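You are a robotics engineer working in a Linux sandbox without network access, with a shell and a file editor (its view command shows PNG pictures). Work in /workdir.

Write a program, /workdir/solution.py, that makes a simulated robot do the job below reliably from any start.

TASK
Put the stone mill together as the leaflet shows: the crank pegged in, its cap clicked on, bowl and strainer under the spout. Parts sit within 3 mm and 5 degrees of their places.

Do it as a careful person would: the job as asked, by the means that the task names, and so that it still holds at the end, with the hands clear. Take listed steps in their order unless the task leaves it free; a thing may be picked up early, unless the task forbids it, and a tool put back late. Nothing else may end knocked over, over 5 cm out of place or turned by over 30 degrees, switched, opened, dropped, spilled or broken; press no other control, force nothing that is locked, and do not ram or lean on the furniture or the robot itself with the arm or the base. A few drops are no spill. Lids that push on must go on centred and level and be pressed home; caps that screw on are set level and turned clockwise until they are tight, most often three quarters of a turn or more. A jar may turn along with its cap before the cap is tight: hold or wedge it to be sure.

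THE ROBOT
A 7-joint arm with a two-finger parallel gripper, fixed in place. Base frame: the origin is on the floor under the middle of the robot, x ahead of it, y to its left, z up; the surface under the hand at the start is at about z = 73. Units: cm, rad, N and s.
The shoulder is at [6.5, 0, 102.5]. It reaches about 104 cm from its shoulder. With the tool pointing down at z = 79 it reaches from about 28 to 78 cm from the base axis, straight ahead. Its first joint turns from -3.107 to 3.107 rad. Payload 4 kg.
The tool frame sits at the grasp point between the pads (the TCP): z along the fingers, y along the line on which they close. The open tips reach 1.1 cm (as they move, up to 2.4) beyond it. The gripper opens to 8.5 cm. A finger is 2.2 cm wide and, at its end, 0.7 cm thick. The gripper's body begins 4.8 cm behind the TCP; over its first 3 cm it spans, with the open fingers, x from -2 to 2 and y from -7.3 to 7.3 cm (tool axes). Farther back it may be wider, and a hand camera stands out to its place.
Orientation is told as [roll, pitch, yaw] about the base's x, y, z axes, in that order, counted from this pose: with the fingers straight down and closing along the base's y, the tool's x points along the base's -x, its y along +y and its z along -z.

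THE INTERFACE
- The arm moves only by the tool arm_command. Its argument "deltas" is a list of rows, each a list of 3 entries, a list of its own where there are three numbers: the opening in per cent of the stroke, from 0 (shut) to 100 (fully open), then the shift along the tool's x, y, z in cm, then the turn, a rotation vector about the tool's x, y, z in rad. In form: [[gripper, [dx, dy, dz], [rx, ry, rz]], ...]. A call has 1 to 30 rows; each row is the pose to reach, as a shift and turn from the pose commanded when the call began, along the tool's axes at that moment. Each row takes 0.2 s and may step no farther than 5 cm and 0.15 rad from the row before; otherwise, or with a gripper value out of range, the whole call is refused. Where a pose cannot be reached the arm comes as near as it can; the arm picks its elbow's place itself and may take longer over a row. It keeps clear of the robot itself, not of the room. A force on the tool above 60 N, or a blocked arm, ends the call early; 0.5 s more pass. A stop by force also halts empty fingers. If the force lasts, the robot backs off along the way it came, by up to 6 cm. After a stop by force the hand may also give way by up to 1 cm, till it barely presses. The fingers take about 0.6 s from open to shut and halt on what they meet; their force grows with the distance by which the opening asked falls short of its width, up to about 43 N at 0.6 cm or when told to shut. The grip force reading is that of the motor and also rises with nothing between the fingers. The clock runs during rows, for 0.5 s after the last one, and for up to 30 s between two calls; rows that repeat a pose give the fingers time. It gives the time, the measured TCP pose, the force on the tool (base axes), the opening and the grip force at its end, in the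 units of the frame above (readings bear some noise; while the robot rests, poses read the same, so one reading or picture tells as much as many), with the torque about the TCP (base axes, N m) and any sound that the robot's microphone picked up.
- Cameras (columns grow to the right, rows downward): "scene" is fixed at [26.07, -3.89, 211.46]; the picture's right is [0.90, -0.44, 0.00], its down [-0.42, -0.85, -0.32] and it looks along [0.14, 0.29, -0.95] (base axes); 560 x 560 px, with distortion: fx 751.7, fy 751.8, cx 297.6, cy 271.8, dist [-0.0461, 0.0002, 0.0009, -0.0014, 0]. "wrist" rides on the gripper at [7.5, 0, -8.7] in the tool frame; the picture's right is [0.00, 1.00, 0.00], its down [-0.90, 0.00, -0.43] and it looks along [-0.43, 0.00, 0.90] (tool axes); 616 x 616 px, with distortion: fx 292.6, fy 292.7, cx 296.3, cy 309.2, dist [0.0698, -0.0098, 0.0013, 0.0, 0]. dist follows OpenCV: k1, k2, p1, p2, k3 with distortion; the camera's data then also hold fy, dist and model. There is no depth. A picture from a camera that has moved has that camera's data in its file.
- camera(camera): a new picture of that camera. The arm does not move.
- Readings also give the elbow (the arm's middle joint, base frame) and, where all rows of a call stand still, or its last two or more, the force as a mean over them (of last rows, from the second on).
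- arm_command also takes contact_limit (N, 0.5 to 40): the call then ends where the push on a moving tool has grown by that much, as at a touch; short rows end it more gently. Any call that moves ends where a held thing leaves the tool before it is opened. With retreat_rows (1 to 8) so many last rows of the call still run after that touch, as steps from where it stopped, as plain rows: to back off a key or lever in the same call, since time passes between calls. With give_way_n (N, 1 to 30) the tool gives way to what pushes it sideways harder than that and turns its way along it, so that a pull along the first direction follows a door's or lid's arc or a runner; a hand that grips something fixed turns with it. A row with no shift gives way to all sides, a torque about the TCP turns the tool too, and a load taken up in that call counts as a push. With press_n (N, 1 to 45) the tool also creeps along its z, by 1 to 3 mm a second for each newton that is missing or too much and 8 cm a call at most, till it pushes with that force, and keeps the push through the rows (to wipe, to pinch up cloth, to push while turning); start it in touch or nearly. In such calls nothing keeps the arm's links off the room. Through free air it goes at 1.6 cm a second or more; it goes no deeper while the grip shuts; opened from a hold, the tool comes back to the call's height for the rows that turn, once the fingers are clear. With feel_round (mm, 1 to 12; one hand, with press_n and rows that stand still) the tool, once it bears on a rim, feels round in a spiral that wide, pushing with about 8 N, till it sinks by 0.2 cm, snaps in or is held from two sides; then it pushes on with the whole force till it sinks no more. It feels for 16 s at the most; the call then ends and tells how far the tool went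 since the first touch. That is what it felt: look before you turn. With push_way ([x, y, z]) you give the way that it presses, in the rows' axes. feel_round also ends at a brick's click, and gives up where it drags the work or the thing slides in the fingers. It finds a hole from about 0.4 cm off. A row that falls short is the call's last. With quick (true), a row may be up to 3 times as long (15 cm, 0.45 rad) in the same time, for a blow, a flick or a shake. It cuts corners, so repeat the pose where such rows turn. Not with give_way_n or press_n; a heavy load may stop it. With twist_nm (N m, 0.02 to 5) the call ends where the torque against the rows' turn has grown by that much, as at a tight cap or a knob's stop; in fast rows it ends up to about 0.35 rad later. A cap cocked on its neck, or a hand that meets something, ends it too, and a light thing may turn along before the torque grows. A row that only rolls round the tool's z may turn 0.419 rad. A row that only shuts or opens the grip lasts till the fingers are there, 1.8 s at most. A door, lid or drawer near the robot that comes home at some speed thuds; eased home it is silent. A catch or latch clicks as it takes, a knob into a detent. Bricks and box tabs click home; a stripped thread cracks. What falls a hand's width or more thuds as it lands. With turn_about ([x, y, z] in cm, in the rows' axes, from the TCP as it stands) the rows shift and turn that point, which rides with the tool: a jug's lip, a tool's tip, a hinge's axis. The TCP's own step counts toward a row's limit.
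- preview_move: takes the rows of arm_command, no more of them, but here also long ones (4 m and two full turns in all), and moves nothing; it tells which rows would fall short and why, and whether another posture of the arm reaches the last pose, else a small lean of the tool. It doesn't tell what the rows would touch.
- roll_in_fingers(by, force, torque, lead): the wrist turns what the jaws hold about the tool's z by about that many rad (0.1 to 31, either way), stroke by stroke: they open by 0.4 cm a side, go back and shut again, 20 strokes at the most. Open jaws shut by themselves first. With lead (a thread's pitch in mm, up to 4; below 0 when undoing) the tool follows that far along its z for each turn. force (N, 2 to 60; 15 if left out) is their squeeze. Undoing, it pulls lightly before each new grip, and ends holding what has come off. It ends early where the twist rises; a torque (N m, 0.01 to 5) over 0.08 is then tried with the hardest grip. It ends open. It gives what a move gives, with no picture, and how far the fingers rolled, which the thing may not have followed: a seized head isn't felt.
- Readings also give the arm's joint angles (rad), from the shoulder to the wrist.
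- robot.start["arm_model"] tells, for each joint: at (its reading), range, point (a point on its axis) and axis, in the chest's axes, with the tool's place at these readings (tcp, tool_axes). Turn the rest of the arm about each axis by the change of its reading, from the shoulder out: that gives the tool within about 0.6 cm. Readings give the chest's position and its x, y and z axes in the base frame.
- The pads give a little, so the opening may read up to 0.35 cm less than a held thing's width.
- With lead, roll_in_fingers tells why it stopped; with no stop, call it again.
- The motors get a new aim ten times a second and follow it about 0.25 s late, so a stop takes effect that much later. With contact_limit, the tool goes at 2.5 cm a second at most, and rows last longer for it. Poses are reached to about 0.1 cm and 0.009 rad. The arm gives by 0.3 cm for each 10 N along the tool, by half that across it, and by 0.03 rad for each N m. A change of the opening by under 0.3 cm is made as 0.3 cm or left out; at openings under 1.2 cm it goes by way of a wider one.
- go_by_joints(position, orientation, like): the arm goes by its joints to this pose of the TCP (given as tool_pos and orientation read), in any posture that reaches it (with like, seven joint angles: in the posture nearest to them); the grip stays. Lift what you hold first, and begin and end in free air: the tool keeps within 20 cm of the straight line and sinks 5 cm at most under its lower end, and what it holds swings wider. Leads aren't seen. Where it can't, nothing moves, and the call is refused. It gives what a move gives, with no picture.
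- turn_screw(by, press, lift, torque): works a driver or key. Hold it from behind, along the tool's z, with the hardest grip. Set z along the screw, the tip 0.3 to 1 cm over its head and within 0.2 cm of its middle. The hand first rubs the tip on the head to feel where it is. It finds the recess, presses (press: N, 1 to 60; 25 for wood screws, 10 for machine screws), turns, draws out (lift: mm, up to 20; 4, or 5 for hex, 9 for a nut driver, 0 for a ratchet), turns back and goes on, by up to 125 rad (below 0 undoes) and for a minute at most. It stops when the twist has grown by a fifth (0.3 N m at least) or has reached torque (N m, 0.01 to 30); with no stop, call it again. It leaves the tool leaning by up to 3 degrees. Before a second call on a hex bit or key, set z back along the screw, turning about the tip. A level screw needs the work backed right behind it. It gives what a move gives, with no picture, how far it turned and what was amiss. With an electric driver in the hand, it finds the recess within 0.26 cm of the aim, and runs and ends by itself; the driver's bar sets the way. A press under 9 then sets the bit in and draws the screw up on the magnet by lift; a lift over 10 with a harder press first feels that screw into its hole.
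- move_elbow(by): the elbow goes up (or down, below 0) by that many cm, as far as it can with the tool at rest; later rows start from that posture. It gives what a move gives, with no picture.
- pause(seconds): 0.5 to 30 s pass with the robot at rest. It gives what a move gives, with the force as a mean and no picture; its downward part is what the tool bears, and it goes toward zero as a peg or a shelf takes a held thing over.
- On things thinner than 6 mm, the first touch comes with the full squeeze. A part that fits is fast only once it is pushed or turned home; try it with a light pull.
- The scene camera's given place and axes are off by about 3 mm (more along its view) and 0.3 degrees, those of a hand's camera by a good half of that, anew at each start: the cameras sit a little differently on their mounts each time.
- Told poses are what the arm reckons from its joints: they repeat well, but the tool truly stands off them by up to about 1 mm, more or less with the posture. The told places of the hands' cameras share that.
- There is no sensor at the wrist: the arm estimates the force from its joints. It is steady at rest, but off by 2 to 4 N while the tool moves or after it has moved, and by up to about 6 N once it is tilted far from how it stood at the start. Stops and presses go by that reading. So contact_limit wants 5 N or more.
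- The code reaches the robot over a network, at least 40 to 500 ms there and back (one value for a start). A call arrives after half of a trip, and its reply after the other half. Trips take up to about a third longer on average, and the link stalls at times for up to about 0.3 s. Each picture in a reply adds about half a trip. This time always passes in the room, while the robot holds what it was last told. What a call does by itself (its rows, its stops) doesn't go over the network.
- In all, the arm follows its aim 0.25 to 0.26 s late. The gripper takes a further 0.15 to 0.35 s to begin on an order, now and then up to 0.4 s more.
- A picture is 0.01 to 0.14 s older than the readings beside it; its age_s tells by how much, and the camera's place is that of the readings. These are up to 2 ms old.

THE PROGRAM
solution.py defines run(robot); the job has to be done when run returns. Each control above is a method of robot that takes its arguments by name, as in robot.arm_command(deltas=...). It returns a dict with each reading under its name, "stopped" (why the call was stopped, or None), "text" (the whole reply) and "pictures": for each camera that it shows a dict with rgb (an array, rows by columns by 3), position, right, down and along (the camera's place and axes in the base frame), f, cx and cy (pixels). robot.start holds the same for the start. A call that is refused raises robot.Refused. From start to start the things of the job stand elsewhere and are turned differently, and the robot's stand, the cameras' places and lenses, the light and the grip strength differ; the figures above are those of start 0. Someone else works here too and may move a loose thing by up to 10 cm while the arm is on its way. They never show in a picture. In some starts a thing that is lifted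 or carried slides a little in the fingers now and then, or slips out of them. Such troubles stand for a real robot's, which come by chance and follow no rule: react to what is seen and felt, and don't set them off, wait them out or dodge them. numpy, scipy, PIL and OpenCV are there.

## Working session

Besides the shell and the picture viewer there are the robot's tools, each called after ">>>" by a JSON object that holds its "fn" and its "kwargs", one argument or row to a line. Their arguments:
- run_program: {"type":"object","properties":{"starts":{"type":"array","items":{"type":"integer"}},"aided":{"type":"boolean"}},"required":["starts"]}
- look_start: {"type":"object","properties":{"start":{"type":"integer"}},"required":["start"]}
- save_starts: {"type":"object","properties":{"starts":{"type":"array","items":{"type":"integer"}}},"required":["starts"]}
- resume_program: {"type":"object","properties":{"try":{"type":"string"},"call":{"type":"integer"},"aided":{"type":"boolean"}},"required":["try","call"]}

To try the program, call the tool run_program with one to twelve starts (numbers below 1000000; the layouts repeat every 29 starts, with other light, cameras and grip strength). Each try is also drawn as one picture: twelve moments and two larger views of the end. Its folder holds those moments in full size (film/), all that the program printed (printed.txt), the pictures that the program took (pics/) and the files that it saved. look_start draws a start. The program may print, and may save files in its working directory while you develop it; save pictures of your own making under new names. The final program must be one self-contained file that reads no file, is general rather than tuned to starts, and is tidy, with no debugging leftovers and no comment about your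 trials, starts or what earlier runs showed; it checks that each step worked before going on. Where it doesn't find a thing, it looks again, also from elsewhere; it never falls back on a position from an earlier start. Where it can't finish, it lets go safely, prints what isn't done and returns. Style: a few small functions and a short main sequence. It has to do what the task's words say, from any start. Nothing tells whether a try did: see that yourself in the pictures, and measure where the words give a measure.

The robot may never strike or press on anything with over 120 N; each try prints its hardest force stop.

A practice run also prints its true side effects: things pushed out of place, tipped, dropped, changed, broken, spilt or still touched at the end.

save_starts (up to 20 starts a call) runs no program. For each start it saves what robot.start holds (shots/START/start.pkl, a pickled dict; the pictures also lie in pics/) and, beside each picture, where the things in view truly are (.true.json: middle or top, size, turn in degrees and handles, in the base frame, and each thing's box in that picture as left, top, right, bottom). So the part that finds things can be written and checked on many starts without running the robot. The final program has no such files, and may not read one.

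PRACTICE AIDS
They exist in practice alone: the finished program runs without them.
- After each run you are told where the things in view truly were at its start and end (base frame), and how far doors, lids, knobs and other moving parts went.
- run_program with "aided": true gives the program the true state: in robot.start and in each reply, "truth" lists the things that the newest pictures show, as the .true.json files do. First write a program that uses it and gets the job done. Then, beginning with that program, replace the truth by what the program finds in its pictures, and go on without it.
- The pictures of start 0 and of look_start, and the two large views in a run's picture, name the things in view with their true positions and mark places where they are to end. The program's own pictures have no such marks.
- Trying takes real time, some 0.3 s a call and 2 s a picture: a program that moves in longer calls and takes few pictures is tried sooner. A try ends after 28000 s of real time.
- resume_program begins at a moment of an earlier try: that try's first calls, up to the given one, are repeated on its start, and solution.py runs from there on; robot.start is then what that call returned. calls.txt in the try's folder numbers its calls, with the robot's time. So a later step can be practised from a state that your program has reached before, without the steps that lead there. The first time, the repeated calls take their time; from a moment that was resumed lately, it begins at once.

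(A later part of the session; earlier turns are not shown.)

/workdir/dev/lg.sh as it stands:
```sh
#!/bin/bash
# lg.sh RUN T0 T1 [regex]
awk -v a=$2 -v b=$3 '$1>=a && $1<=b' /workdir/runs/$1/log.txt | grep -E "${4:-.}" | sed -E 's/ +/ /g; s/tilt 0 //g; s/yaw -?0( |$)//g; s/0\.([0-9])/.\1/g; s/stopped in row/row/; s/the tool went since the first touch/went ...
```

>>> {"fn": "run_program", "kwargs": {
  "starts": [58,62,64,65,66,68],
  "aided": true
}}

```text
start 58: the program ran to its end; ended at 1057 s after 494 calls; force stops 0; side effects: none; picture: runs/019_start58/film.png
truly, at the start (base frame, cm): mill bed middle [49.1, 40.1, 78.9], turned -49.0 degrees; bronze bush middle [42.6, 16.1, 74.1], turned 60.0 degrees; pivot pin middle [19.8, 47.4, 75.6], turned -42.0 degrees; upper millstone middle [38.4, 63.6, 75.7], turned 175.0 degrees; crank arm middle [23.5, 26.7, 74.0], turned 156.0 degrees; locking peg middle [17.9, 34.3, 75.1], turned 3.0 degrees; crank spindle middle [26.1, 41.9, 77.7], turned -42.0 degrees; crank grip middle [38.7, 19.6, 75.5], turned -168.0 degrees; bean hopper middle [10.4, 43.1, 75.3], turned -134.0 degrees; soy milk bowl middle [69.2, 14.7, 75.1], turned -1.0 degrees; strainer middle [51.9, 10.4, 74.4], turned -148.0 degrees; spindle cap middle [47.2, 23.2, 73.7], turned 10.0 degrees; peg block middle [25.0, 42.8, 74.2], turned -42.0 degrees
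truly, at the end (base frame, cm): mill bed middle [49.1, 40.1, 78.9], turned -49.0 degrees; upper millstone middle [45.7, 44.5, 89.0], turned -46.0 degrees; crank arm middle [41.3, 49.2, 87.2], turned -48.0 degrees; locking peg middle [43.1, 47.5, 89.7], turned 9.0 degrees; crank grip middle [38.7, 52.9, 89.8], turned -126.0 degrees; bean hopper middle [10.4, 43.1, 75.3], turned -134.0 degrees; soy milk bowl middle [69.2, 14.7, 75.1], turned -1.0 degrees; strainer middle [51.9, 10.4, 74.4], turned -148.0 degrees; spindle cap middle [38.2, 54.1, 92.8], turned 27.0 degrees; peg block middle [25.1, 42.7, 74.2], turned -41.0 degrees; mill leaflet middle [78.9, 49.5, 86.3], turned -40.0 degrees
truly, parts that move: red cake box lid flap turns from 90 (shut) to 0 (open) degrees: 0 at the start, 0 to 0 on the way, 0 at the end; red cake box right lid wing turns from 90 (shut) to 0 (open) degrees: 0 at the start, 0 to 0 on the way, 0 at the end; red cake box lid turns from 90 (shut) to 0 (open) degrees: 0 at the start, 0 to 0 on the way, 0 at the end; red cake box left lid wing turns from 90 (shut) to 0 (open) degrees: 0 at the start, 0 to 0 on the way, 0 at the end
384 cap: it is not in its place
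537 cap: it is not in its place
585 cap: it is not where it was
653 cap: the fingers cannot get at it
711 cap: it is not where it was
749 cap: the fingers cannot get at it
790 cap: the fingers cannot get at it
810 cap: the fingers cannot get at it
846 cap: the fingers cannot get at it
943 cap: the fingers cannot get at it
1044 cap: the fingers cannot get at it
1057 Stopped, as the cap could not be put in its place. Not done: cap, hopper, bowl, strainer.

start 62: the program ran to its end; ended at 1606 s after 721 calls; force stops 0; side effects: none; picture: runs/019_start62/film.png
truly, at the start (base frame, cm): mill bed middle [54.6, 38.0, 78.9], turned -46.0 degrees; bronze bush middle [49.7, 19.7, 74.1], turned 58.0 degrees; pivot pin middle [31.6, 39.9, 75.6], turned -41.0 degrees; upper millstone middle [43.4, 62.7, 75.7], turned 76.0 degrees; crank arm middle [33.7, 25.9, 74.0], turned -59.0 degrees; locking peg middle [36.9, 55.7, 75.1], turned 170.0 degrees; crank spindle middle [38.0, 34.4, 77.7], turned -41.0 degrees; crank grip middle [45.1, 14.5, 75.5], turned 138.0 degrees; bean hopper middle [16.9, 42.4, 75.3], turned -23.0 degrees; soy milk bowl middle [77.6, 21.8, 75.1], turned 58.0 degrees; strainer middle [63.1, 8.3, 74.4], turned -111.0 degrees; spindle cap middle [38.8, 18.9, 73.7], turned -110.0 degrees; peg block middle [36.9, 35.3, 74.2], turned -41.0 degrees
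truly, at the end (base frame, cm): mill bed middle [54.7, 37.9, 78.9], turned -46.0 degrees; upper millstone middle [53.2, 40.3, 88.8], turned -29.0 degrees; crank arm middle [47.3, 43.5, 89.2], turned -29.0 degrees; locking peg middle [50.1, 42.0, 90.8], turned 153.0 degrees; crank spindle middle [39.8, 51.5, 74.2], turned 33.0 degrees; crank grip middle [39.4, 52.2, 74.3], turned -147.0 degrees; bean hopper middle [16.9, 42.4, 75.3], turned -23.0 degrees; soy milk bowl middle [77.6, 21.8, 75.1], turned 58.0 degrees; strainer middle [63.1, 8.3, 74.4], turned -111.0 degrees; spindle cap middle [37.6, 55.0, 74.2], turned -147.0 degrees; peg block middle [37.0, 35.0, 74.2], turned -42.0 degrees; red cake box lid flap middle [24.1, 54.5, 73.2], turned to -0.0 degrees (shut 90.0, open 0.0); red cake box right lid wing middle [11.1, 54.6, 73.2], turned to 0.0 degrees (shut 90.0, open 0.0); red cake box lid middle [17.2, 61.3, 73.2], turned to 0.0 degrees (shut 90.0, open 0.0); red cake box left lid wing middle [23.8, 67.5, 73.2], turned to 0.0 degrees (shut 90.0, open 0.0)
truly, parts that move: red cake box right lid wing turns from 90 (shut) to 0 (open) degrees: 0 at the start, 0 to 0 on the way, 0 at the end; red cake box lid flap turns from 90 (shut) to 0 (open) degrees: 0 at the start, 0 to 0 on the way, -0 at the end; red cake box lid turns from 90 (shut) to 0 (open) degrees: 0 at the start, 0 to 0 on the way, 0 at the end; red cake box left lid wing turns from 90 (shut) to 0 (open) degrees: 0 at the start, 0 to 0 on the way, 0 at the end
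302 crank: it does not go in
456 crank: it does not go in
608 crank: it does not go in
926 cap: it is not in its place
978 cap: it is not in its place
1030 cap: it is not in its place
1075 cap: it slipped out of the fingers
1138 cap: it is not in its place
1230 cap: the fingers met something
1312 cap: it is not in its place
1385 cap: it slipped out of the fingers
1469 cap: it is not in its place
1582 cap: it is not in its place
1599 cap: the fingers cannot get at it
1606 Stopped, as the cap could not be put in its place. Not done: cap, hopper, bowl, strainer.

start 64: the program ran to its end; ended at 806 s after 399 calls; force stops 0; side effects: none; picture: runs/019_start64/film.png
truly, at the start (base frame, cm): mill bed middle [61.6, 30.8, 78.9], turned -44.0 degrees; bronze bush middle [37.9, 19.9, 74.1], turned 60.0 degrees; pivot pin middle [22.2, 41.4, 75.6], turned -45.0 degrees; upper millstone middle [43.8, 53.5, 75.7], turned -44.0 degrees; crank arm middle [45.9, 43.3, 74.0], turned 46.0 degrees; locking peg middle [35.9, 45.7, 75.1], turned 155.0 degrees; crank spindle middle [28.2, 35.4, 77.7], turned -45.0 degrees; crank grip middle [48.5, 22.2, 75.5], turned -84.0 degrees; bean hopper middle [39.7, 27.3, 75.3], turned 100.0 degrees; soy milk bowl middle [80.8, 14.6, 75.1], turned -88.0 degrees; strainer middle [57.7, 1.4, 74.4], turned 7.0 degrees; spindle cap middle [59.0, 15.4, 73.7], turned -113.0 degrees
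truly, at the end (base frame, cm): mill bed middle [61.6, 30.8, 78.9], turned -44.0 degrees; upper millstone middle [57.8, 34.5, 87.5], turned -46.0 degrees; crank arm middle [53.1, 39.3, 87.9], turned -45.0 degrees; crank spindle middle [40.2, 44.5, 74.2], turned 122.0 degrees; crank grip middle [40.9, 45.0, 74.3], turned -58.0 degrees; bean hopper middle [39.7, 27.3, 75.3], turned 100.0 degrees; strainer middle [57.7, 1.4, 74.4], turned 7.0 degrees; spindle cap middle [43.7, 46.7, 74.2], turned 122.0 degrees; peg block middle [27.3, 36.4, 74.2], turned -45.0 degrees; red cake box lid flap middle [20.5, 50.6, 73.1], turned to 0.0 degrees (shut 90.0, open 0.0); mill leaflet middle [65.0, 61.4, 86.3], turned -47.0 degrees; red cake box left lid wing middle [20.3, 63.7, 73.1], turned to 0.0 degrees (shut 90.0, open 0.0); yellow mooncake middle [26.1, 73.3, 74.9], turned 6.0 degrees; red cake box lid middle [13.7, 57.5, 73.1], turned to 0.0 degrees (shut 90.0, open 0.0); red cake box right lid wing middle [7.5, 50.8, 73.1], turned to 0.0 degrees (shut 90.0, open 0.0); red cake box left back ear middle [13.6, 71.8, 73.1], turned to 0.0 degrees (shut 90.0, open 0.0)
truly, parts that move: red cake box lid flap turns from 90 (shut) to 0 (open) degrees: 0 at the start, 0 to 0 on the way, 0 at the end; red cake box right lid wing turns from 90 (shut) to 0 (open) degrees: 0 at the start, 0 to 0 on the way, 0 at the end; red cake box lid turns from 90 (shut) to 0 (open) degrees: 0 at the start, 0 to 0 on the way, 0 at the end; red cake box left lid wing turns from 90 (shut) to 0 (open) degrees: 0 at the start, 0 to 0 on the way, 0 at the end; red cake box left back ear turns from 90 (shut) to 0 (open) degrees: 0 at the start, 0 to 0 on the way, 0 at the end
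412 cap: it is not in its place
462 cap: it is not in its place
483 cap: it is not where it was
553 cap: it slipped out of the fingers
581 cap: it is not where it was
613 cap: it is not where it was
645 cap: it is not where it was
676 cap: it is not where it was
708 cap: it is not where it was
739 cap: it is not where it was
770 cap: it is not where it was
802 cap: it is not where it was
806 Stopped, as the cap could not be put in its place. Not done: cap, hopper, bowl, strainer.

start 65: the program ran to its end; ended at 937 s after 455 calls; force stops 0; side effects: none; picture: runs/019_start65/film.png
truly, at the start (base frame, cm): mill bed middle [55.6, 35.7, 78.9], turned -63.0 degrees; bronze bush middle [41.3, 19.1, 74.1], turned -52.0 degrees; pivot pin middle [21.1, 42.2, 75.6], turned -39.0 degrees; upper millstone middle [40.3, 60.0, 75.7], turned -17.0 degrees; crank arm middle [34.2, 25.8, 74.0], turned 53.0 degrees; locking peg middle [33.8, 46.2, 75.1], turned 19.0 degrees; crank spindle middle [27.6, 36.9, 77.7], turned -39.0 degrees; crank grip middle [17.5, 31.4, 75.5], turned 121.0 degrees; bean hopper middle [6.6, 45.6, 75.6], turned -60.0 degrees; soy milk bowl middle [72.4, 8.0, 75.1], turned 138.0 degrees; strainer middle [50.7, 9.1, 74.4], turned 76.0 degrees; spindle cap middle [64.6, 15.8, 73.7], turned -101.0 degrees
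truly, at the end (base frame, cm): mill bed middle [55.6, 35.7, 78.9], turned -63.0 degrees; upper millstone middle [53.0, 40.6, 87.5], turned -68.0 degrees; crank arm middle [50.5, 46.9, 87.9], turned -69.0 degrees; locking peg middle [51.7, 43.9, 89.5], turned 13.0 degrees; crank grip middle [49.4, 49.7, 91.8], turned 115.0 degrees; bean hopper middle [6.6, 45.6, 75.6], turned -60.0 degrees; soy milk bowl middle [72.4, 8.0, 75.1], turned 138.0 degrees; strainer middle [50.7, 9.1, 74.4], turned 76.0 degrees; spindle cap middle [49.3, 49.9, 95.2], turned -42.0 degrees; peg block middle [26.8, 37.6, 74.2], turned -39.0 degrees
truly, parts that move: red cake box lid flap turns from 90 (shut) to 0 (open) degrees: 0 at the start, 0 to 0 on the way, 0 at the end; red cake box right lid wing turns from 90 (shut) to 0 (open) degrees: 0 at the start, 0 to 0 on the way, 0 at the end; red cake box lid turns from 90 (shut) to 0 (open) degrees: -0 at the start, -0 to -0 on the way, -0 at the end; red cake box left lid wing turns from 90 (shut) to 0 (open) degrees: 0 at the start, 0 to 0 on the way, 0 at the end
519 cap: it slipped out of the fingers
558 cap: the fingers cannot get at it
602 cap: the fingers cannot get at it
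644 cap: the fingers cannot get at it
684 cap: the fingers cannot get at it
724 cap: the fingers cannot get at it
765 cap: the arm was stopped on its way
799 cap: the arm was stopped on its way
833 cap: the arm was stopped on its way
868 cap: the arm was stopped on its way
900 cap: the arm was stopped on its way
934 cap: the arm was stopped on its way
937 Stopped, as the cap could not be put in its place. Not done: cap, hopper, bowl, strainer.

start 66: the program ran to its end; ended at 708 s after 334 calls; force stops 0; side effects: none; picture: runs/019_start66/film.png
truly, at the start (base frame, cm): mill bed middle [50.3, 8.0, 78.9], turned -90.0 degrees; bronze bush middle [33.6, -0.8, 74.1], turned -6.0 degrees; pivot pin middle [33.9, 33.4, 75.6], turned -81.0 degrees; upper millstone middle [47.5, 30.6, 75.7], turned 72.0 degrees; crank arm middle [30.3, -12.4, 74.0], turned 169.0 degrees; locking peg middle [59.3, 32.2, 75.1], turned 64.0 degrees; crank spindle middle [35.2, 25.1, 77.7], turned -81.0 degrees; crank grip middle [51.7, -12.2, 75.5], turned -7.0 degrees; bean hopper middle [31.5, 10.1, 75.3], turned 21.0 degrees; soy milk bowl middle [65.4, -19.6, 75.1], turned -17.0 degrees; strainer middle [33.3, -24.9, 74.4], turned -83.0 degrees; spindle cap middle [49.2, -16.6, 73.7], turned 67.0 degrees; peg block middle [35.0, 26.5, 74.2], turned -81.0 degrees; red cake box right lid wing middle [31.2, 50.6, 73.1], turned to 0.0 degrees (shut 90.0, open 0.0); red cake box lid flap middle [40.3, 41.3, 73.1], turned to 0.0 degrees (shut 90.0, open 0.0); red cake box lid middle [40.3, 50.9, 73.1], turned to 0.0 degrees (shut 90.0, open 0.0)
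truly, at the end (base frame, cm): mill bed middle [50.8, 5.0, 78.9], turned -91.0 degrees; upper millstone middle [50.9, 10.6, 87.5], turned -90.0 degrees; crank arm middle [50.9, 17.3, 87.9], turned -90.0 degrees; locking peg middle [50.9, 14.1, 89.4], turned 45.0 degrees; crank grip middle [50.9, 20.4, 91.8], turned 74.0 degrees; bean hopper middle [50.9, 7.8, 91.3], turned 3.0 degrees; strainer middle [50.7, -5.8, 78.2], turned -91.0 degrees; spindle cap middle [50.9, 20.4, 95.2], turned 108.0 degrees; mill leaflet middle [75.9, 17.5, 86.3], turned -86.0 degrees; peg block middle [35.1, 26.3, 74.2], turned -81.0 degrees
truly, parts that move: red cake box right lid wing turns from 90 (shut) to 0 (open) degrees: 0 at the start, 0 to 0 on the way, 0 at the end; red cake box lid flap turns from 90 (shut) to 0 (open) degrees: 0 at the start, 0 to 0 on the way, 0 at the end; red cake box lid turns from 90 (shut) to 0 (open) degrees: 0 at the start, 0 to 0 on the way, 0 at the end; red cake box left lid wing turns from 90 (shut) to 0 (open) degrees: 0 at the start, 0 to 0 on the way, 0 at the end
644 strainer: it slipped out of the fingers
708 The mill is put together.

start 68: the program ran to its end; ended at 498 s after 279 calls; force stops 0; side effects: none; picture: runs/019_start68/film.png
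truly, at the start (base frame, cm): mill bed middle [58.6, 31.7, 78.9], turned -51.0 degrees; bronze bush middle [16.3, 36.1, 74.1], turned 169.0 degrees; pivot pin middle [25.3, 37.3, 75.6], turned -45.0 degrees; upper millstone middle [40.6, 52.0, 75.7], turned 20.0 degrees; crank arm middle [49.4, 15.6, 74.0], turned -96.0 degrees; locking peg middle [37.5, 41.1, 75.1], turned 89.0 degrees; crank spindle middle [31.2, 31.4, 77.7], turned -45.0 degrees; crank grip middle [74.4, 3.0, 75.5], turned 136.0 degrees; bean hopper middle [32.4, 19.5, 75.3], turned 162.0 degrees; soy milk bowl middle [68.2, 9.2, 75.1], turned -42.0 degrees; strainer middle [62.0, -2.2, 74.4], turned 46.0 degrees; spindle cap middle [44.2, 24.3, 73.7], turned -135.0 degrees; peg block middle [30.3, 32.4, 74.2], turned -45.0 degrees; red cake box lid flap middle [24.0, 47.1, 73.1], turned to 0.0 degrees (shut 90.0, open 0.0); red cake box right lid wing middle [11.0, 47.3, 73.1], turned to 0.0 degrees (shut 90.0, open 0.0); red cake box lid middle [17.2, 53.9, 73.1], turned to 0.0 degrees (shut 90.0, open 0.0)
truly, at the end (base frame, cm): mill bed middle [58.6, 31.7, 78.9], turned -51.0 degrees; upper millstone middle [55.3, 36.1, 87.5], turned -51.0 degrees; crank arm middle [51.0, 41.3, 87.9], turned -51.0 degrees; locking peg middle [53.1, 38.8, 89.4], turned 83.0 degrees; crank grip middle [49.2, 43.6, 91.8], turned 174.0 degrees; bean hopper middle [56.9, 34.0, 91.3], turned 154.0 degrees; soy milk bowl middle [64.3, 24.6, 76.6], turned -33.0 degrees; strainer middle [65.3, 23.4, 78.2], turned -51.0 degrees; spindle cap middle [49.0, 43.7, 95.2], turned 9.0 degrees; mill leaflet middle [75.3, 50.7, 86.3], turned -51.0 degrees; peg block middle [30.3, 32.4, 74.2], turned -45.0 degrees
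truly, parts that move: red cake box lid flap turns from 90 (shut) to 0 (open) degrees: 0 at the start, 0 to 0 on the way, 0 at the end; red cake box right lid wing turns from 90 (shut) to 0 (open) degrees: 0 at the start, 0 to 0 on the way, 0 at the end; red cake box lid turns from 90 (shut) to 0 (open) degrees: 0 at the start, 0 to 0 on the way, 0 at the end; red cake box left lid wing turns from 90 (shut) to 0 (open) degrees: 0 at the start, 0 to 0 on the way, 0 at the end
498 The mill is put together.
```

```bash
cd /workdir; for r in 58:355:420 62:895:980 64:385:465 65:470:560; do IFS=: read s a b <<< $r; echo == $s; W=260 dev/lg.sh 019_start$s $a $b; done
```

```text
== 58
 357 held cap s.72 slid [ .01 -0. -.01] [ 0. -.1 0. ] misfit [1.33 .03 0. ] err [ .03 -.04 -.03] tilt 1
 357 mill bed s.81 err [ .02 -.08 -.09] | stone s.89 err [ .02 -.11 -.09] | crank s1.00 err [ .03 -.01 -.06] tilt 1 | spindle s.00 err [ .02 -.1 -.06] tilt 1
 363 ! ['heard: snap', 'row 10: contact'] F [-2.2 .1 .1] z 97.0 w 2.20
 363 held cap s.62 slid [-0. 0. 0.] [ 0. -0. 0.] misfit [.13 .07 .01] err [ .07 -.05 -.03] tilt 1
 363 pushed cap True left .14 F [-2.2 .1 .1]
 379 clicked False
 384 in_place cap .25 misfit [.13 .07 0. ] err [ .12 -.13 -0. ] tilt 1 bed s.90 err [ 0. -.06 -.06] | stone s.94 err [ .03 -.07 -.07] | crank s.97 err [ .02 .03 -.03] tilt 1 yaw -1 | spindle s.00 err [ .07 -.09 -.04] tilt 1
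 384 ## cap: it is not in its place
 397 detect cap (39.32 51.61 95.14 yaw -.2 tilt 1.3) .31 err [.12 .03 .69] tilt 1
 397 in_place cap .87 misfit [.14 .14 .01] err [ .11 -.05 .01] tilt 1 
 397 plan cap .96 lean 0 target None q [ 1.32 .2 .23 1.96 -.1 .55 .1 ]
 403 hover cap (39.24 51.56 94.44 yaw 53.7 tilt .7) .99 moved .08 err [ .04 -.03 -.01] tilt 1
 410 took cap w 2.16 short .03
 410 held cap s.64 slid [-.1 0. .01] [ 0. -.4 0. ] misfit [.13 .05 .02] err [ .06 -.02 -0. ] tilt 1
 410 mill bed s.79 err [ .04 -.09 -.1 ] | stone s.86 err [ .07 -.1 -.1 ] | crank s.96 err [ .03 .01 -.07] tilt 1 yaw -1 | spindle s.00 err [ .09 -.11 -.07] tilt 1
 412 held cap s.64 slid [-.02 -0. .02] [ 0. -.1 0. ] misfit [.11 .03 .01] err [ .07 -.07 .04] tilt 0
 412 pushed cap True left .13 F [-2.3 -.9 6.8]
== 62
 895 held cap s.88 slid [ .08 -.01 .04] [0. .2 0. ] misfit [2.74 .1 0. ] err [ .02 -.22 -.06] tilt 1
 895 mill bed s.82 err [ .16 -.23 .01] | bed s.82 err [ .16 -.23 -0. ] | stone s.84 err [ .11 -.17 -.02] yaw 1 | crank s.98 err [ .11 -.11 .01] tilt 1 | spindle s.40 err [ .07 -.1 .01] tilt 1
 898 held cap s.85 slid [ .02 -0. -.02] [ 0. -.1 0. ] misfit [1.3 .03 0. ] err [ .06 -.15 -.08] tilt 1
 898 mill bed s.82 err [ .14 -.23 -.02] | stone s.87 err [ .1 -.19 -.04] yaw 1 | crank s1.00 err [ .08 -.12 -.01] tilt 1 | spindle s.00 err [ .1 -.13 -.01] tilt 1
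 904 ! ['heard: snap'] F [-2.1 2.2 4.8] z 96.9 w 2.16
 904 held cap s.90 slid [-.01 0. -.05] [-0. -.2 0. ] misfit [.02 .1 0. ] err [ .03 -.23 -.09] tilt 1
 904 pushed cap True left -.03 F [-2.1 2.2 4.8]
 921 clicked False
 926 in_place cap .24 misfit [.35 .01 0. ] err [ .27 -.25 .28] tilt 1 bed s.87 err [ .14 -.23 .02] | stone s.87 err [ .18 -.23 -0. ] | crank s1.00 err [ .08 -.22 .03] tilt 1 yaw -1 | spindle s.00 err [ .18 -.16 .03] tilt 1
 926 ## cap: it is not in its place
 940 detect cap (42.99 47.15 95.08 yaw -.6 tilt 2.5) .38 err [ .2 -.02 .62] tilt 1
 940 in_place cap .74 misfit [.06 .17 .01] err [ .16 -.12 -.02] tilt 1 
 940 plan cap 1.07 lean 1 target None q [ .84 .18 -.22 1.97 .08 .56 -.07]
 946 hover cap (42.90 47.05 94.42 yaw 55.5 tilt .5) 1.00 moved .07 err [ .11 -.15 -.03] tilt 1
 953 took cap w 2.16 short -.00
 953 held cap s.89 slid [ .01 -0. .02] [ 0. -.1 -0. ] misfit [.04 .13 .01] err [ .05 -.15 -.03] tilt 0
 953 mill bed s.78 err [ .13 -.23 -.03] | stone s.85 err [ .18 -.24 -.04] yaw -1 | crank s.83 err [ .04 -.2 -.01] tilt 1 yaw -1 | spindle s.00 err [ .14 -.14 -.02] tilt 0
 956 held cap s.97 slid [-.01 0. 0. ] [-0. -.3 -0. ] misfit [.06 .09 0. ] err [ .06 -.15 -.06] tilt 1
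 956 pushed cap True left .06 F [-.6 1.5 6.9]
 972 clicked False
 978 in_place cap .24 misfit [.31 .01 0. ] err [ .29 -.25 .24] tilt 1 bed s.88 err [ .13 -.19 .02] | stone s.88 err [ .15 -.18 0. ] | crank s1.00 err [ .09 -.13 .03] tilt 1 yaw -1 | spindle s.00 err [ .19 -.17 .03] tilt 1
 978 ## cap: it is not in its place
== 64
 389 took cap w 2.17 short .01
 389 held cap s.91 slid [-.15 .01 -.02] [ 0. -.3 0. ] misfit [.14 .11 .01] err [ .1 .06 -.01] tilt 1
 389 mill bed s.83 err [ .1 .14 -.06] | stone s.86 err [ .07 -.04 -.07] yaw 1 | crank s.80 err [ .12 .04 -.04] tilt 1 | spindle s.00 err [ .19 .05 -.04] tilt 1
 391 held cap s.84 slid [-.03 -0. .04] [0. 0. 0.] misfit [.02 .09 0. ] err [ .1 .03 -.02] tilt 1
 391 pushed cap True left .07 F [-2.3 1.4 5.2]
 407 clicked False
 412 in_place cap .22 misfit [.22 .04 0. ] err [ .21 -.01 .07] tilt 1 bed s.89 err [ .09 .14 -.07] | stone s.85 err [ .09 .01 -.08] | crank s1.00 err [ .1 .08 -.05] tilt 1 | spindle s.12 err [ .24 -.05 -.05] tilt 1
 412 ## cap: it is not in its place
 426 detect cap (51.20 41.75 95.08 yaw -.5 tilt 2.9) .45 err [.23 .18 .63] tilt 1
 426 in_place cap .98 misfit [.17 .15 .01] err [.16 .1 .02] tilt 1 
 426 plan cap .95 lean 0 target None q [ .98 .2 .11 1.92 -.04 .59 .04]
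 432 hover cap (51.12 41.66 94.43 yaw 43.5 tilt .8) .99 moved .07 err [ .12 .08 -.02] tilt 1
 438 took cap w 2.17 short .03
 438 held cap s.97 slid [-.16 .01 .03] [ 0. -.5 0. ] misfit [.12 .09 .02] err [ .06 .11 -.03] tilt 1
 438 mill bed s.79 err [ .08 .15 -.08] | stone s.87 err [ .09 .01 -.08] | crank s.98 err [ .08 .1 -.05] tilt 1 yaw -1 | spindle s.00 err [ .12 .08 -.05] tilt 1
 440 held cap s.93 slid [-.03 -0. .04] [ 0. -.1 0. ] misfit [.05 .03 0. ] err [ .08 -.02 -0. ] tilt 0
 440 pushed cap True left .09 F [-1.7 .7 5.4]
 457 clicked False
 460 ! ['heard: thud, thud'] F [-.5 -.2 -2. ] z 10.8 w 3.92
 462 in_place cap .00 misfit [-.05 0. 0. ] err [ 4.45 -6.52 2.78] tilt 90 bed s.90 err [ .08 .14 -.09] | stone s.85 err [ .07 0. -.1 ] | crank s1.00 err [ .05 .04 -.07] tilt 1 | spindle s.00 err [ 6.65 -9.92 16.83] tilt 90
 462 ## cap: it is not in its place
== 65
 471 held cap s.91 slid [-0. 0. -.01] [ 0. -.3 0. ] misfit [.05 .06 0. ] err [ .07 -.17 -.07] tilt 1
 471 pushed cap True left .04 F [-1.1 -.6 4.4]
 488 clicked False
 493 in_place cap .60 misfit [-.06 .09 0. ] err [ .09 -.19 -.16] tilt 1 bed s.81 err [ .19 -.17 -.03] | stone s.82 err [ .12 -.14 -.03] yaw 1 | crank s.77 err [ .17 -.14 0. ] tilt 1 yaw 1 | spindle s.00 err [ .14 -.16 0. ] tilt 1
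 493 plan cap 1.66 lean 10 target None q [ .85 .96 .1 .51 -.09 1.71 .14]
 497 hover cap (49.63 49.60 94.31 yaw 48.7 tilt .6) .98 moved .10 err [ .12 -.1 -.14] tilt 1
 503 took cap w 2.16 short .01
 503 held cap s.95 slid [-.06 -0. -.07] [ 0. -.2 0. ] misfit [.01 .13 .01] err [ .16 -.13 -.09] tilt 1
 503 mill bed s.80 err [ .22 -.18 -.03] | stone s.85 err [ .15 -.13 -.03] | crank s.94 err [ .21 -.12 0. ] tilt 1 yaw 1 | spindle s.00 err [ .11 -.13 0. ] tilt 1
 506 held cap s.98 slid [-.01 0. -.01] [ 0. -0. 0.] misfit [-.02 .05 0. ] err [ .15 -.2 -.12] tilt 1
 506 pushed cap True left -.03 F [ 1.7 -1.6 5.9]
 519 ! ['row 7: the held thing left the tool'] F [ .2 -3.7 8.8] z 95.5 w 2.23
 519 ## cap: it slipped out of the fingers
 534 detect cap (49.11 5.85 95.39 yaw 108.9 tilt 92.0) .29 err [.07 .25 .16] tilt 1
 534 in_place cap .19 misfit [.15 .26 .01] err [ .27 -.2 .06] tilt 1 
 558 detect cap (32.29 31.08 74.52 yaw 18.0 tilt 179.9) .63 err [-17.01 -18.83 -21.43] tilt 1
 558 in_place cap .42 misfit [.12 .32 .02] err [ .26 -.14 .02] tilt 1 
 558 ## cap: the fingers cannot get at it
```

```bash
cd /workdir && W=260 dev/lg.sh 019_start64 335 389; grep -n "" runs/019_start64/calls.txt | awk -F'[ :]+' '1' | sed -n '1,3p'; awk '{print}' runs/019_start64/calls.txt | grep -E "^ *(2[4-9][0-9])" | cut -c1-200 | head -40
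```

```text
 336 took cap w 2.17 short -.02
 343 held cap s.97 slid [-.26 -0. .01] [ 0. -1. 0.] misfit [2.95 .31 .02] err [ .08 .02 -.02] tilt 1
 343 mill bed s.86 err [ .08 .14 -.08] | bed s.85 err [ .08 .15 -.09] | stone s.84 err [ .14 .04 -.1 ] yaw 1 | crank s.91 err [ .04 .1 -.07] tilt 1 yaw 1 | spindle s1.00 err [ .08 .07 -.07] tilt 1
 345 held cap s.98 slid [-.01 -0. .02] [-0. -.2 0. ] misfit [1.22 .05 0. ] err [ .08 .04 -.05] tilt 2
 345 mill bed s.81 err [ .06 .14 -.08] | stone s.86 err [ .12 .03 -.09] yaw 1 | crank s.95 err [ .04 .08 -.06] tilt 1 yaw 1 | spindle s.00 err [ .11 -0. -.06] tilt 1
 351 ! ['row 10: contact'] F [-2.5 -1.6 0. ] z 97.7 w 2.20
 357 ! ['went: [-.23, .03, -.42]', 'heard: snap', 'row 10: it sank and bears again, or is held from two sides'] F [-.1 -.8 1. ] z 96.9 w 2.17
 358 held cap s.94 slid [-.05 -0. -.03] [ 0. -.3 0. ] misfit [.03 .1 0. ] err [ .05 -.01 -.13] tilt 2
 358 pushed cap True left -.00 F [-1.9 .9 1.9]
 374 clicked False
 380 in_place cap .78 misfit [.12 .1 0. ] err [ .08 .03 -.03] tilt 1 bed s.88 err [ .07 .15 -.08] | stone s.84 err [ .04 -.02 -.08] yaw 1 | crank s1.00 err [ .08 .05 -.05] tilt 1 | spindle s.00 err [ .14 .05 -.05] tilt 1
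 380 plan cap .98 lean 0 target None q [ .79 .81 .19 .81 -.14 1.54 .14]
 383 hover cap (51.19 41.77 94.40 yaw 4.6 tilt .6) .99 moved .06 err [ .08 .08 -.05] tilt 1
 389 took cap w 2.17 short .01
 389 held cap s.91 slid [-.15 .01 -.02] [ 0. -.3 0. ] misfit [.14 .11 .01] err [ .1 .06 -.01] tilt 1
 389 mill bed s.83 err [ .1 .14 -.06] | stone s.86 err [ .07 -.04 -.07] yaw 1 | crank s.80 err [ .12 .04 -.04] tilt 1 | spindle s.00 err [ .19 .05 -.04] tilt 1
1:1 8.6 s go_by_joints
2:2 10.0 s arm_command
3:3 10.1 s camera
240 437.7 s camera
241 440.0 s arm_command
242 440.1 s camera
243 443.0 s arm_command
244 445.6 s arm_command
245 448.2 s arm_command
246 450.8 s arm_command
247 453.4 s arm_command
248 457.1 s arm_command
249 458.6 s arm_command
250 459.9 s arm_command
251 461.9 s arm_command
252 462.0 s camera
253 464.2 s arm_command
254 465.6 s arm_command
255 466.6 s arm_command
256 469.5 s arm_command
257 469.6 s camera
258 472.4 s arm_command
259 472.5 s camera
260 475.2 s arm_command
261 475.3 s camera
262 483.2 s arm_command
263 483.3 s camera
264 484.9 s arm_command
265 486.3 s arm_command
266 487.3 s arm_command
267 492.9 s arm_command
268 493.0 s camera
269 495.7 s arm_command
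270 495.8 s camera
271 498.6 s arm_command
272 498.7 s camera
273 505.3 s arm_command
274 505.4 s camera
275 507.5 s arm_command
276 509.7 s arm_command
277 510.7 s arm_command
278 512.3 s arm_command
279 517.4 s arm_command
```

View /workdir/runs/019_start64/dbg1.png

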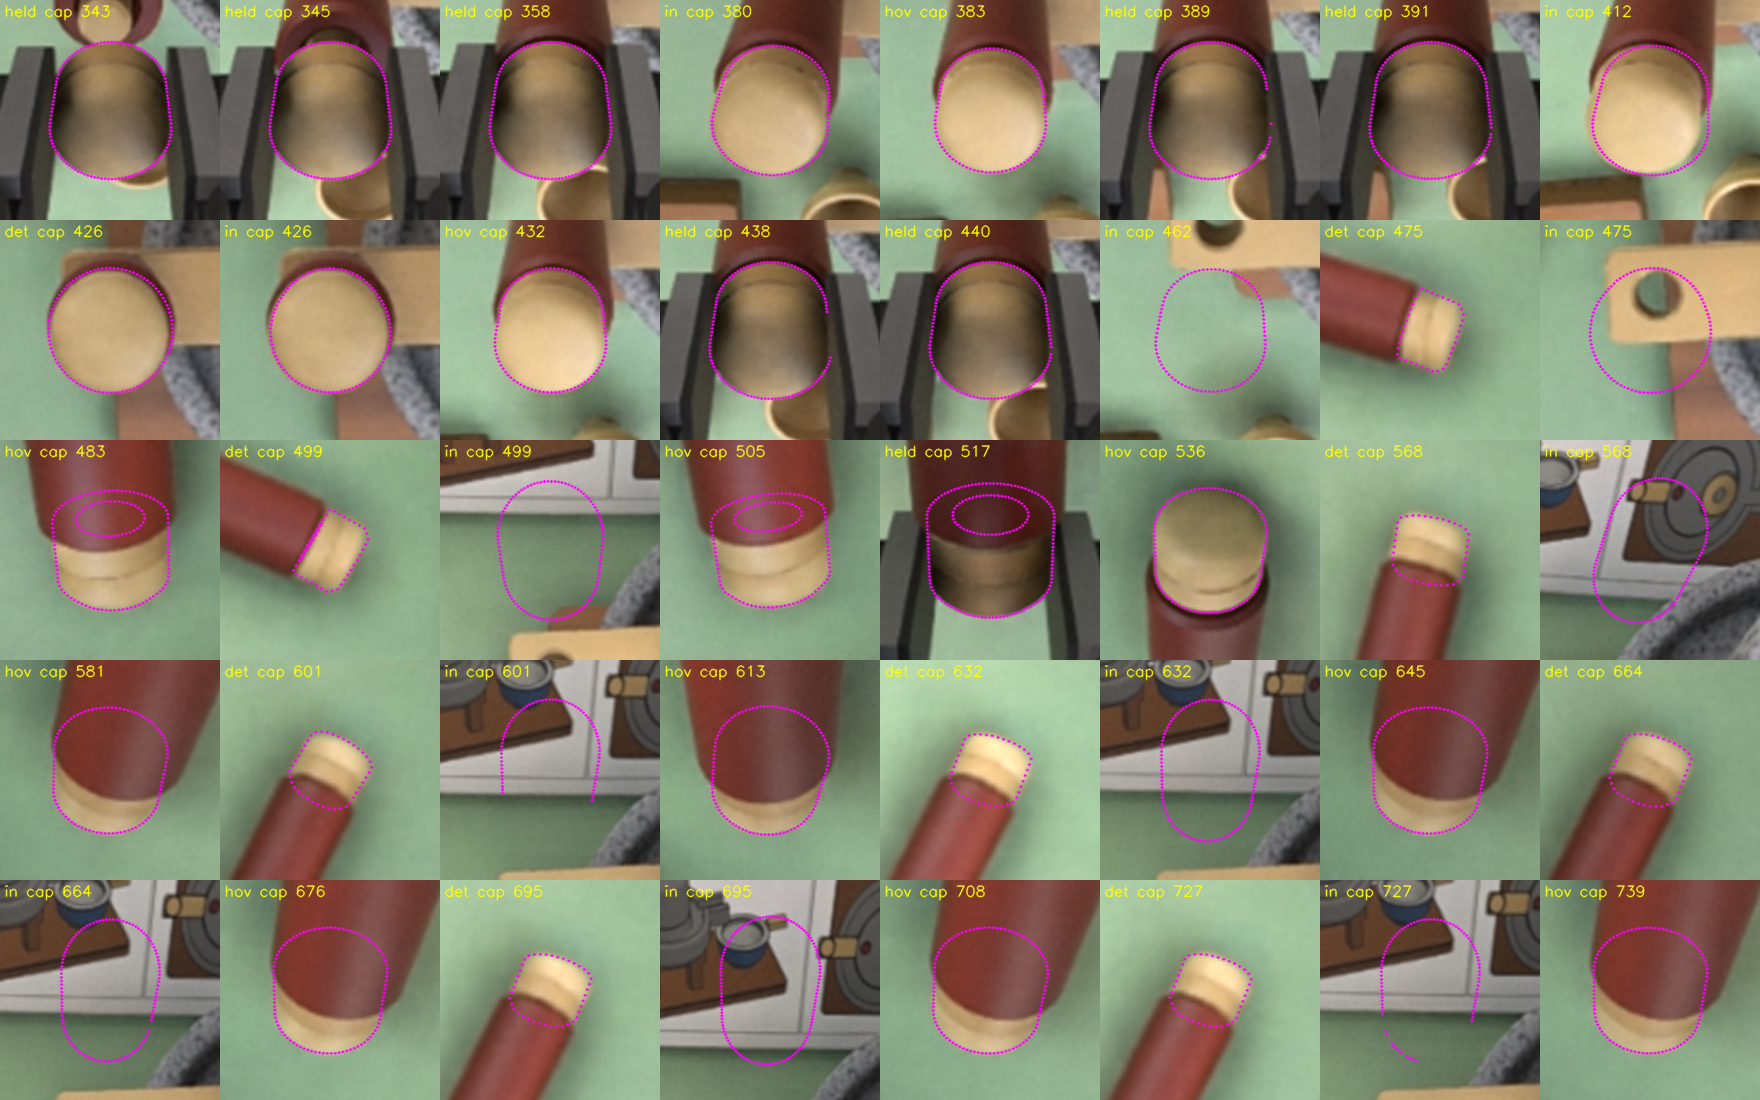

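```bash
cd /workdir && grep -h "snap" runs/01[3-9]*/log.txt | cut -c1-200; echo; W=230 dev/lg.sh 019_start62 150 480
```

```text
  370     ! ['heard: snap'] F [ 0.5  4.1 12.5] z 96.7 w 2.15
  445     ! ['heard: snap'] F [-0.2  2.4 12.9] z 96.9 w 2.15
  704     ! ['heard: snap'] F [ 1.4 -1.4 12. ] z 96.8 w 2.21
  393     ! ['heard: snap'] F [ 0.9  1.4 12.8] z 96.9 w 2.15
  363     ! ['heard: snap', 'stopped in row 10: contact'] F [-2.2  0.1  0.1] z 97.0 w 2.20
  904     ! ['heard: snap'] F [-2.1  2.2  4.8] z 96.9 w 2.16
  357     ! ['the tool went since the first touch: [-0.23, 0.03, -0.42]', 'heard: snap', 'stopped in row 10: it sank and bears again, or is held from two sides'] F [-0.1 -0.8  1. ] z 96.9 w 2.17
  435     ! ['the tool went since the first touch: [0.19, 0.26, -0.54]', 'heard: snap', 'stopped in row 10: it sank and bears again, or is held from two sides'] F [-0.7 -0.8  3.4] z 97.1 w 2.16
  458     ! ['heard: snap'] F [-0.7  2.9 12.9] z 96.7 w 2.20
  342     ! ['heard: snap'] F [-0.3  0.5 13.1] z 96.7 w 2.15

 156 held stone s.89 slid [ .02 -.01 -.02] [ .6 -.3 .2] misfit [5. .16 .02] err [ .03 -.14 -.02] tilt 1 
 156 mill bed s.89 err [ .14 -.19 -0. ] | bed s.89 err [ .14 -.19 -.01] 
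 158 held stone s.87 slid [ .01 -0. -0. ] [.2 0. .2] misfit [3.5 .04 .02] err [ .09 -.16 .07] 
 158 mill bed s.87 err [ .13 -.19 0. ] 
 167 held stone s.85 slid [-.02 0. .01] [ .1 -.2 .1] misfit [.02 .14 .02] err [ .01 -.21 .01] 
 167 pushed stone True left .04 F [-.1 0. -2. ]
 181 steered [0. .12 0. ] true [.12 .05] y0 pin t0 bed s.83 err [ .13 -.18 -.02] | stone s.68 err [ 0. -.21 -.03] | bed s.83 err [ .14 -.18 -0. ] | stone s.76 err [ .07 -.21 -.02] | bed s.76 err [ .15 -.2 .04] | stone s.78 err [ .
 186 in_place stone .82 misfit [.04 .05 .01] err [ .05 -.17 .03] yaw -1 bed s.89 err [ .14 -.2 .01] 
 186 plan crank .84 lean 0 target None q [ .92 .81 .34 .97 -.23 1.39 .14]
 193 hover crank (33.61 25.79 73.01 yaw -58.8 tilt .1) .93 moved .28 err [-.09 -.11 -.04] 
 200 took crank w 2.59 short .04
 208 held crank s.86 slid [ .1 -.02 -.07] [-0. -0. -.3] misfit [4.33 .21 .01] err [-.04 -.14 .04] tilt 1 
 208 mill bed s.80 err [-.01 -.15 -.05] | bed s.86 err [-.01 -.16 -.04] | stone s.82 err [ 0. -.12 -.06] 
 210 held crank s.90 slid [ .01 0. -.02] [-0. .3 -0. ] misfit [3.15 .06 .01] err [ .02 -.15 .07] tilt 1 
 210 mill bed s.96 err [ 0. -.16 -.04] | stone s.80 err [ .02 -.1 -.05] 
 216 ! ['row 10: contact'] F [ 1.3 3.1 -.3] z 89.6 w 2.59
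 236 ! ['went: [.39, .12, .07]'] F [-5.6 6.4 .4] z 89.7 w 2.59
 238 held crank s.88 slid [-.17 0. .02] [ 0. -1.1 .2] misfit [2.52 .07 .02] err [-.05 -.12 .06] tilt 2 
 238 pushed crank False left 2.35 F [-3.6 9.8 -1.2]
 240 held crank s.86 slid [-.01 0. .01] [-0. -.1 0. ] misfit [2.53 .11 .02] err [ .03 -.12 .11] tilt 1 
 240 mill bed s.98 err [ .02 -.18 -.02] | stone s.76 err [ .09 -.17 -.03] 
 242 held crank s.88 slid [-0. 0. 0.] [0. 0. 0.] misfit [3.18 .05 .01] err [-.05 -.1 .06] tilt 1 
 242 mill bed s.92 err [ .01 -.18 -.04] | stone s.81 err [ .07 -.16 -.06] 
 248 ! ['row 10: contact'] F [ .1 3. -1.5] z 89.6 w 2.59
 268 ! ['went: [.16, -.07, -.41]'] F [-7.7 4.6 -.7] z 89.2 w 2.59
 269 held crank s.91 slid [-.19 0. .05] [-0. -1.9 0. ] misfit [2.68 .2 .04] err [-0. -.09 .08] tilt 3 
 269 pushed crank False left 2.48 F [-4.8 7.3 -2.1]
 271 held crank s.89 slid [-.01 0. .01] [-0. -.1 0. ] misfit [2.67 .1 .03] err [-.02 -.1 .06] tilt 3 
 271 mill bed s.98 err [ .01 -.19 -.03] | stone s.75 err [ .03 -.12 -.05] 
 273 held crank s.90 slid [-.02 0. .02] [-0. -0. -0.] misfit [3.14 .05 0. ] err [-.02 -.12 .08] tilt 1 
 273 mill bed s.85 err [ .01 -.17 -.03] | stone s.74 err [ .04 -.1 -.04] 
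 279 ! ['row 8: contact'] F [-1.9 2.4 -.6] z 89.6 w 2.59
 298 ! ['went: [-.17, -.41, .25]'] F [-3. 9.7 2.1] z 89.9 w 2.59
 300 held crank s.88 slid [-.15 0. .04] [ 0. -2.5 -.1] misfit [2.67 .37 .05] err [-.01 -.13 .11] tilt 4 
 300 pushed crank False left 2.50 F [-4.3 8.7 3.4]
 302 ## crank: it does not go in
 309 held crank s.76 slid [-.28 0. .61] [ -0. -17. .1] misfit [1.79 14.5 1.96] err [ .07 -.13 .11] tilt 19 
 314 ! ['row 5: contact'] F [1.2 .2 1.1] z 75.7 w 2.59
 331 detect crank (33.09 48.98 72.96 yaw 67.3 tilt .1) .80 err [ .18 -.22 -.09] 
 331 in_place crank .00 misfit [-.02 .01 0. ] err [13.33 -2.84 13.89] yaw -111 
 331 plan crank .28 lean 0 target None q [ 1.23 .08 .02 2.07 -.01 .55 .02]
 344 hover crank (33.00 48.98 73.05 yaw 67.4 tilt .1) .93 moved .13 err [ .1 -.22 -0. ] 
 351 took crank w 2.59 short .04
 359 held crank s.89 slid [ .1 -.01 -.07] [ 0. .8 -.4] misfit [4.42 .16 .01] err [-.06 -.14 .07] tilt 1 
 359 mill bed s.78 err [ .01 -.17 -.05] | bed s.80 err [ .02 -.16 -.05] | stone s.80 err [ .04 -.12 -.07] 
 362 held crank s.89 slid [ 0. 0. -0.] [ 0. .2 -0. ] misfit [3.31 .03 .01] err [-.05 -.13 .09] tilt 1 
 362 mill bed s.87 err [ .02 -.15 -.02] | stone s.74 err [ .02 -.1 -.04] 
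 368 ! ['row 10: contact'] F [-1.5 1.8 -.6] z 89.7 w 2.59
 388 ! ['went: [.18, -.16, .13]'] F [-3.8 1.6 -2.9] z 89.7 w 2.59
 389 held crank s.88 slid [-.2 -0. .08] [-0. -2.6 .1] misfit [2.63 .13 .04] err [-0. -.18 .12] tilt 4 
 389 pushed crank False left 2.41 F [-6.2 11.3 -.1]
 391 held crank s.89 slid [-.01 0. .01] [ 0. -.2 0. ] misfit [2.66 .09 .04] err [ .01 -.1 .13] tilt 3 
 391 mill bed s.98 err [ .03 -.19 -.04] | stone s.80 err [ .01 -.16 -.06] 
 394 held crank s.89 slid [-.02 -0. .02] [ 0. -.1 0. ] misfit [3.07 .03 0. ] err [-.06 -.1 .05] tilt 1 
 394 mill bed s.94 err [ .03 -.2 -.03] | stone s.81 err [ .01 -.18 -.05] 
 400 ! ['row 8: contact'] F [-1.6 3.5 .3] z 89.6 w 2.59
 419 ! ['went: [.32, .14, .07]'] F [-4.7 6.5 -.6] z 89.7 w 2.59
 421 held crank s.89 slid [-.13 .01 .04] [-0. -1.9 .2] misfit [2.69 .06 .03] err [ 0. -.13 .11] tilt 3 
 421 pushed crank False left 2.56 F [-5.4 9.9 -.7]
 423 held crank s.88 slid [-.01 -0. .01] [-0. -.1 0. ] misfit [2.7 .02 .03] err [-.05 -.17 .1 ] tilt 3 
 423 mill bed s1.00 err [-.08 -.2 -.03] | stone s.77 err [ .01 -.16 -.04] 
 425 held crank s.86 slid [-.01 0. .01] [-0. 0. 0.] misfit [2.96 .17 .01] err [ .02 -.11 .09] tilt 1 
 425 mill bed s.89 err [-.08 -.2 -.03] | stone s.72 err [ .02 -.17 -.04] 
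 427 held crank s.87 slid [-.01 -0. .01] [-0. 0. 0.] misfit [3.18 .04 .01] err [-.08 -.1 .09] tilt 1 
 427 mill bed s.82 err [-.07 -.21 -.04] | stone s.78 err [ .03 -.18 -.05] 
 433 ! ['row 10: contact'] F [-.3 3.2 -1.3] z 89.6 w 2.59
 453 ! ['went: [.23, .11, -.44]'] F [-6.9 5.4 -2.5] z 89.2 w 2.59
 454 held crank s.87 slid [-.12 -0. 0. ] [-0. -1.4 -0. ] misfit [2.7 .22 .02] err [-.05 -.09 .1 ] tilt 2 
 454 pushed crank False left 2.57 F [-3.4 7.2 -1.6]
 456 ## crank: it does not go in
 463 held crank s.85 slid [-.02 0. .06] [-0. -2.2 -.1] misfit [11.51 13.63 1.89] err [ .05 -.08 .08] tilt 4 
 467 ! ['row 9: contact'] F [-.3 -1. -1. ] z 75.7 w 2.59
```

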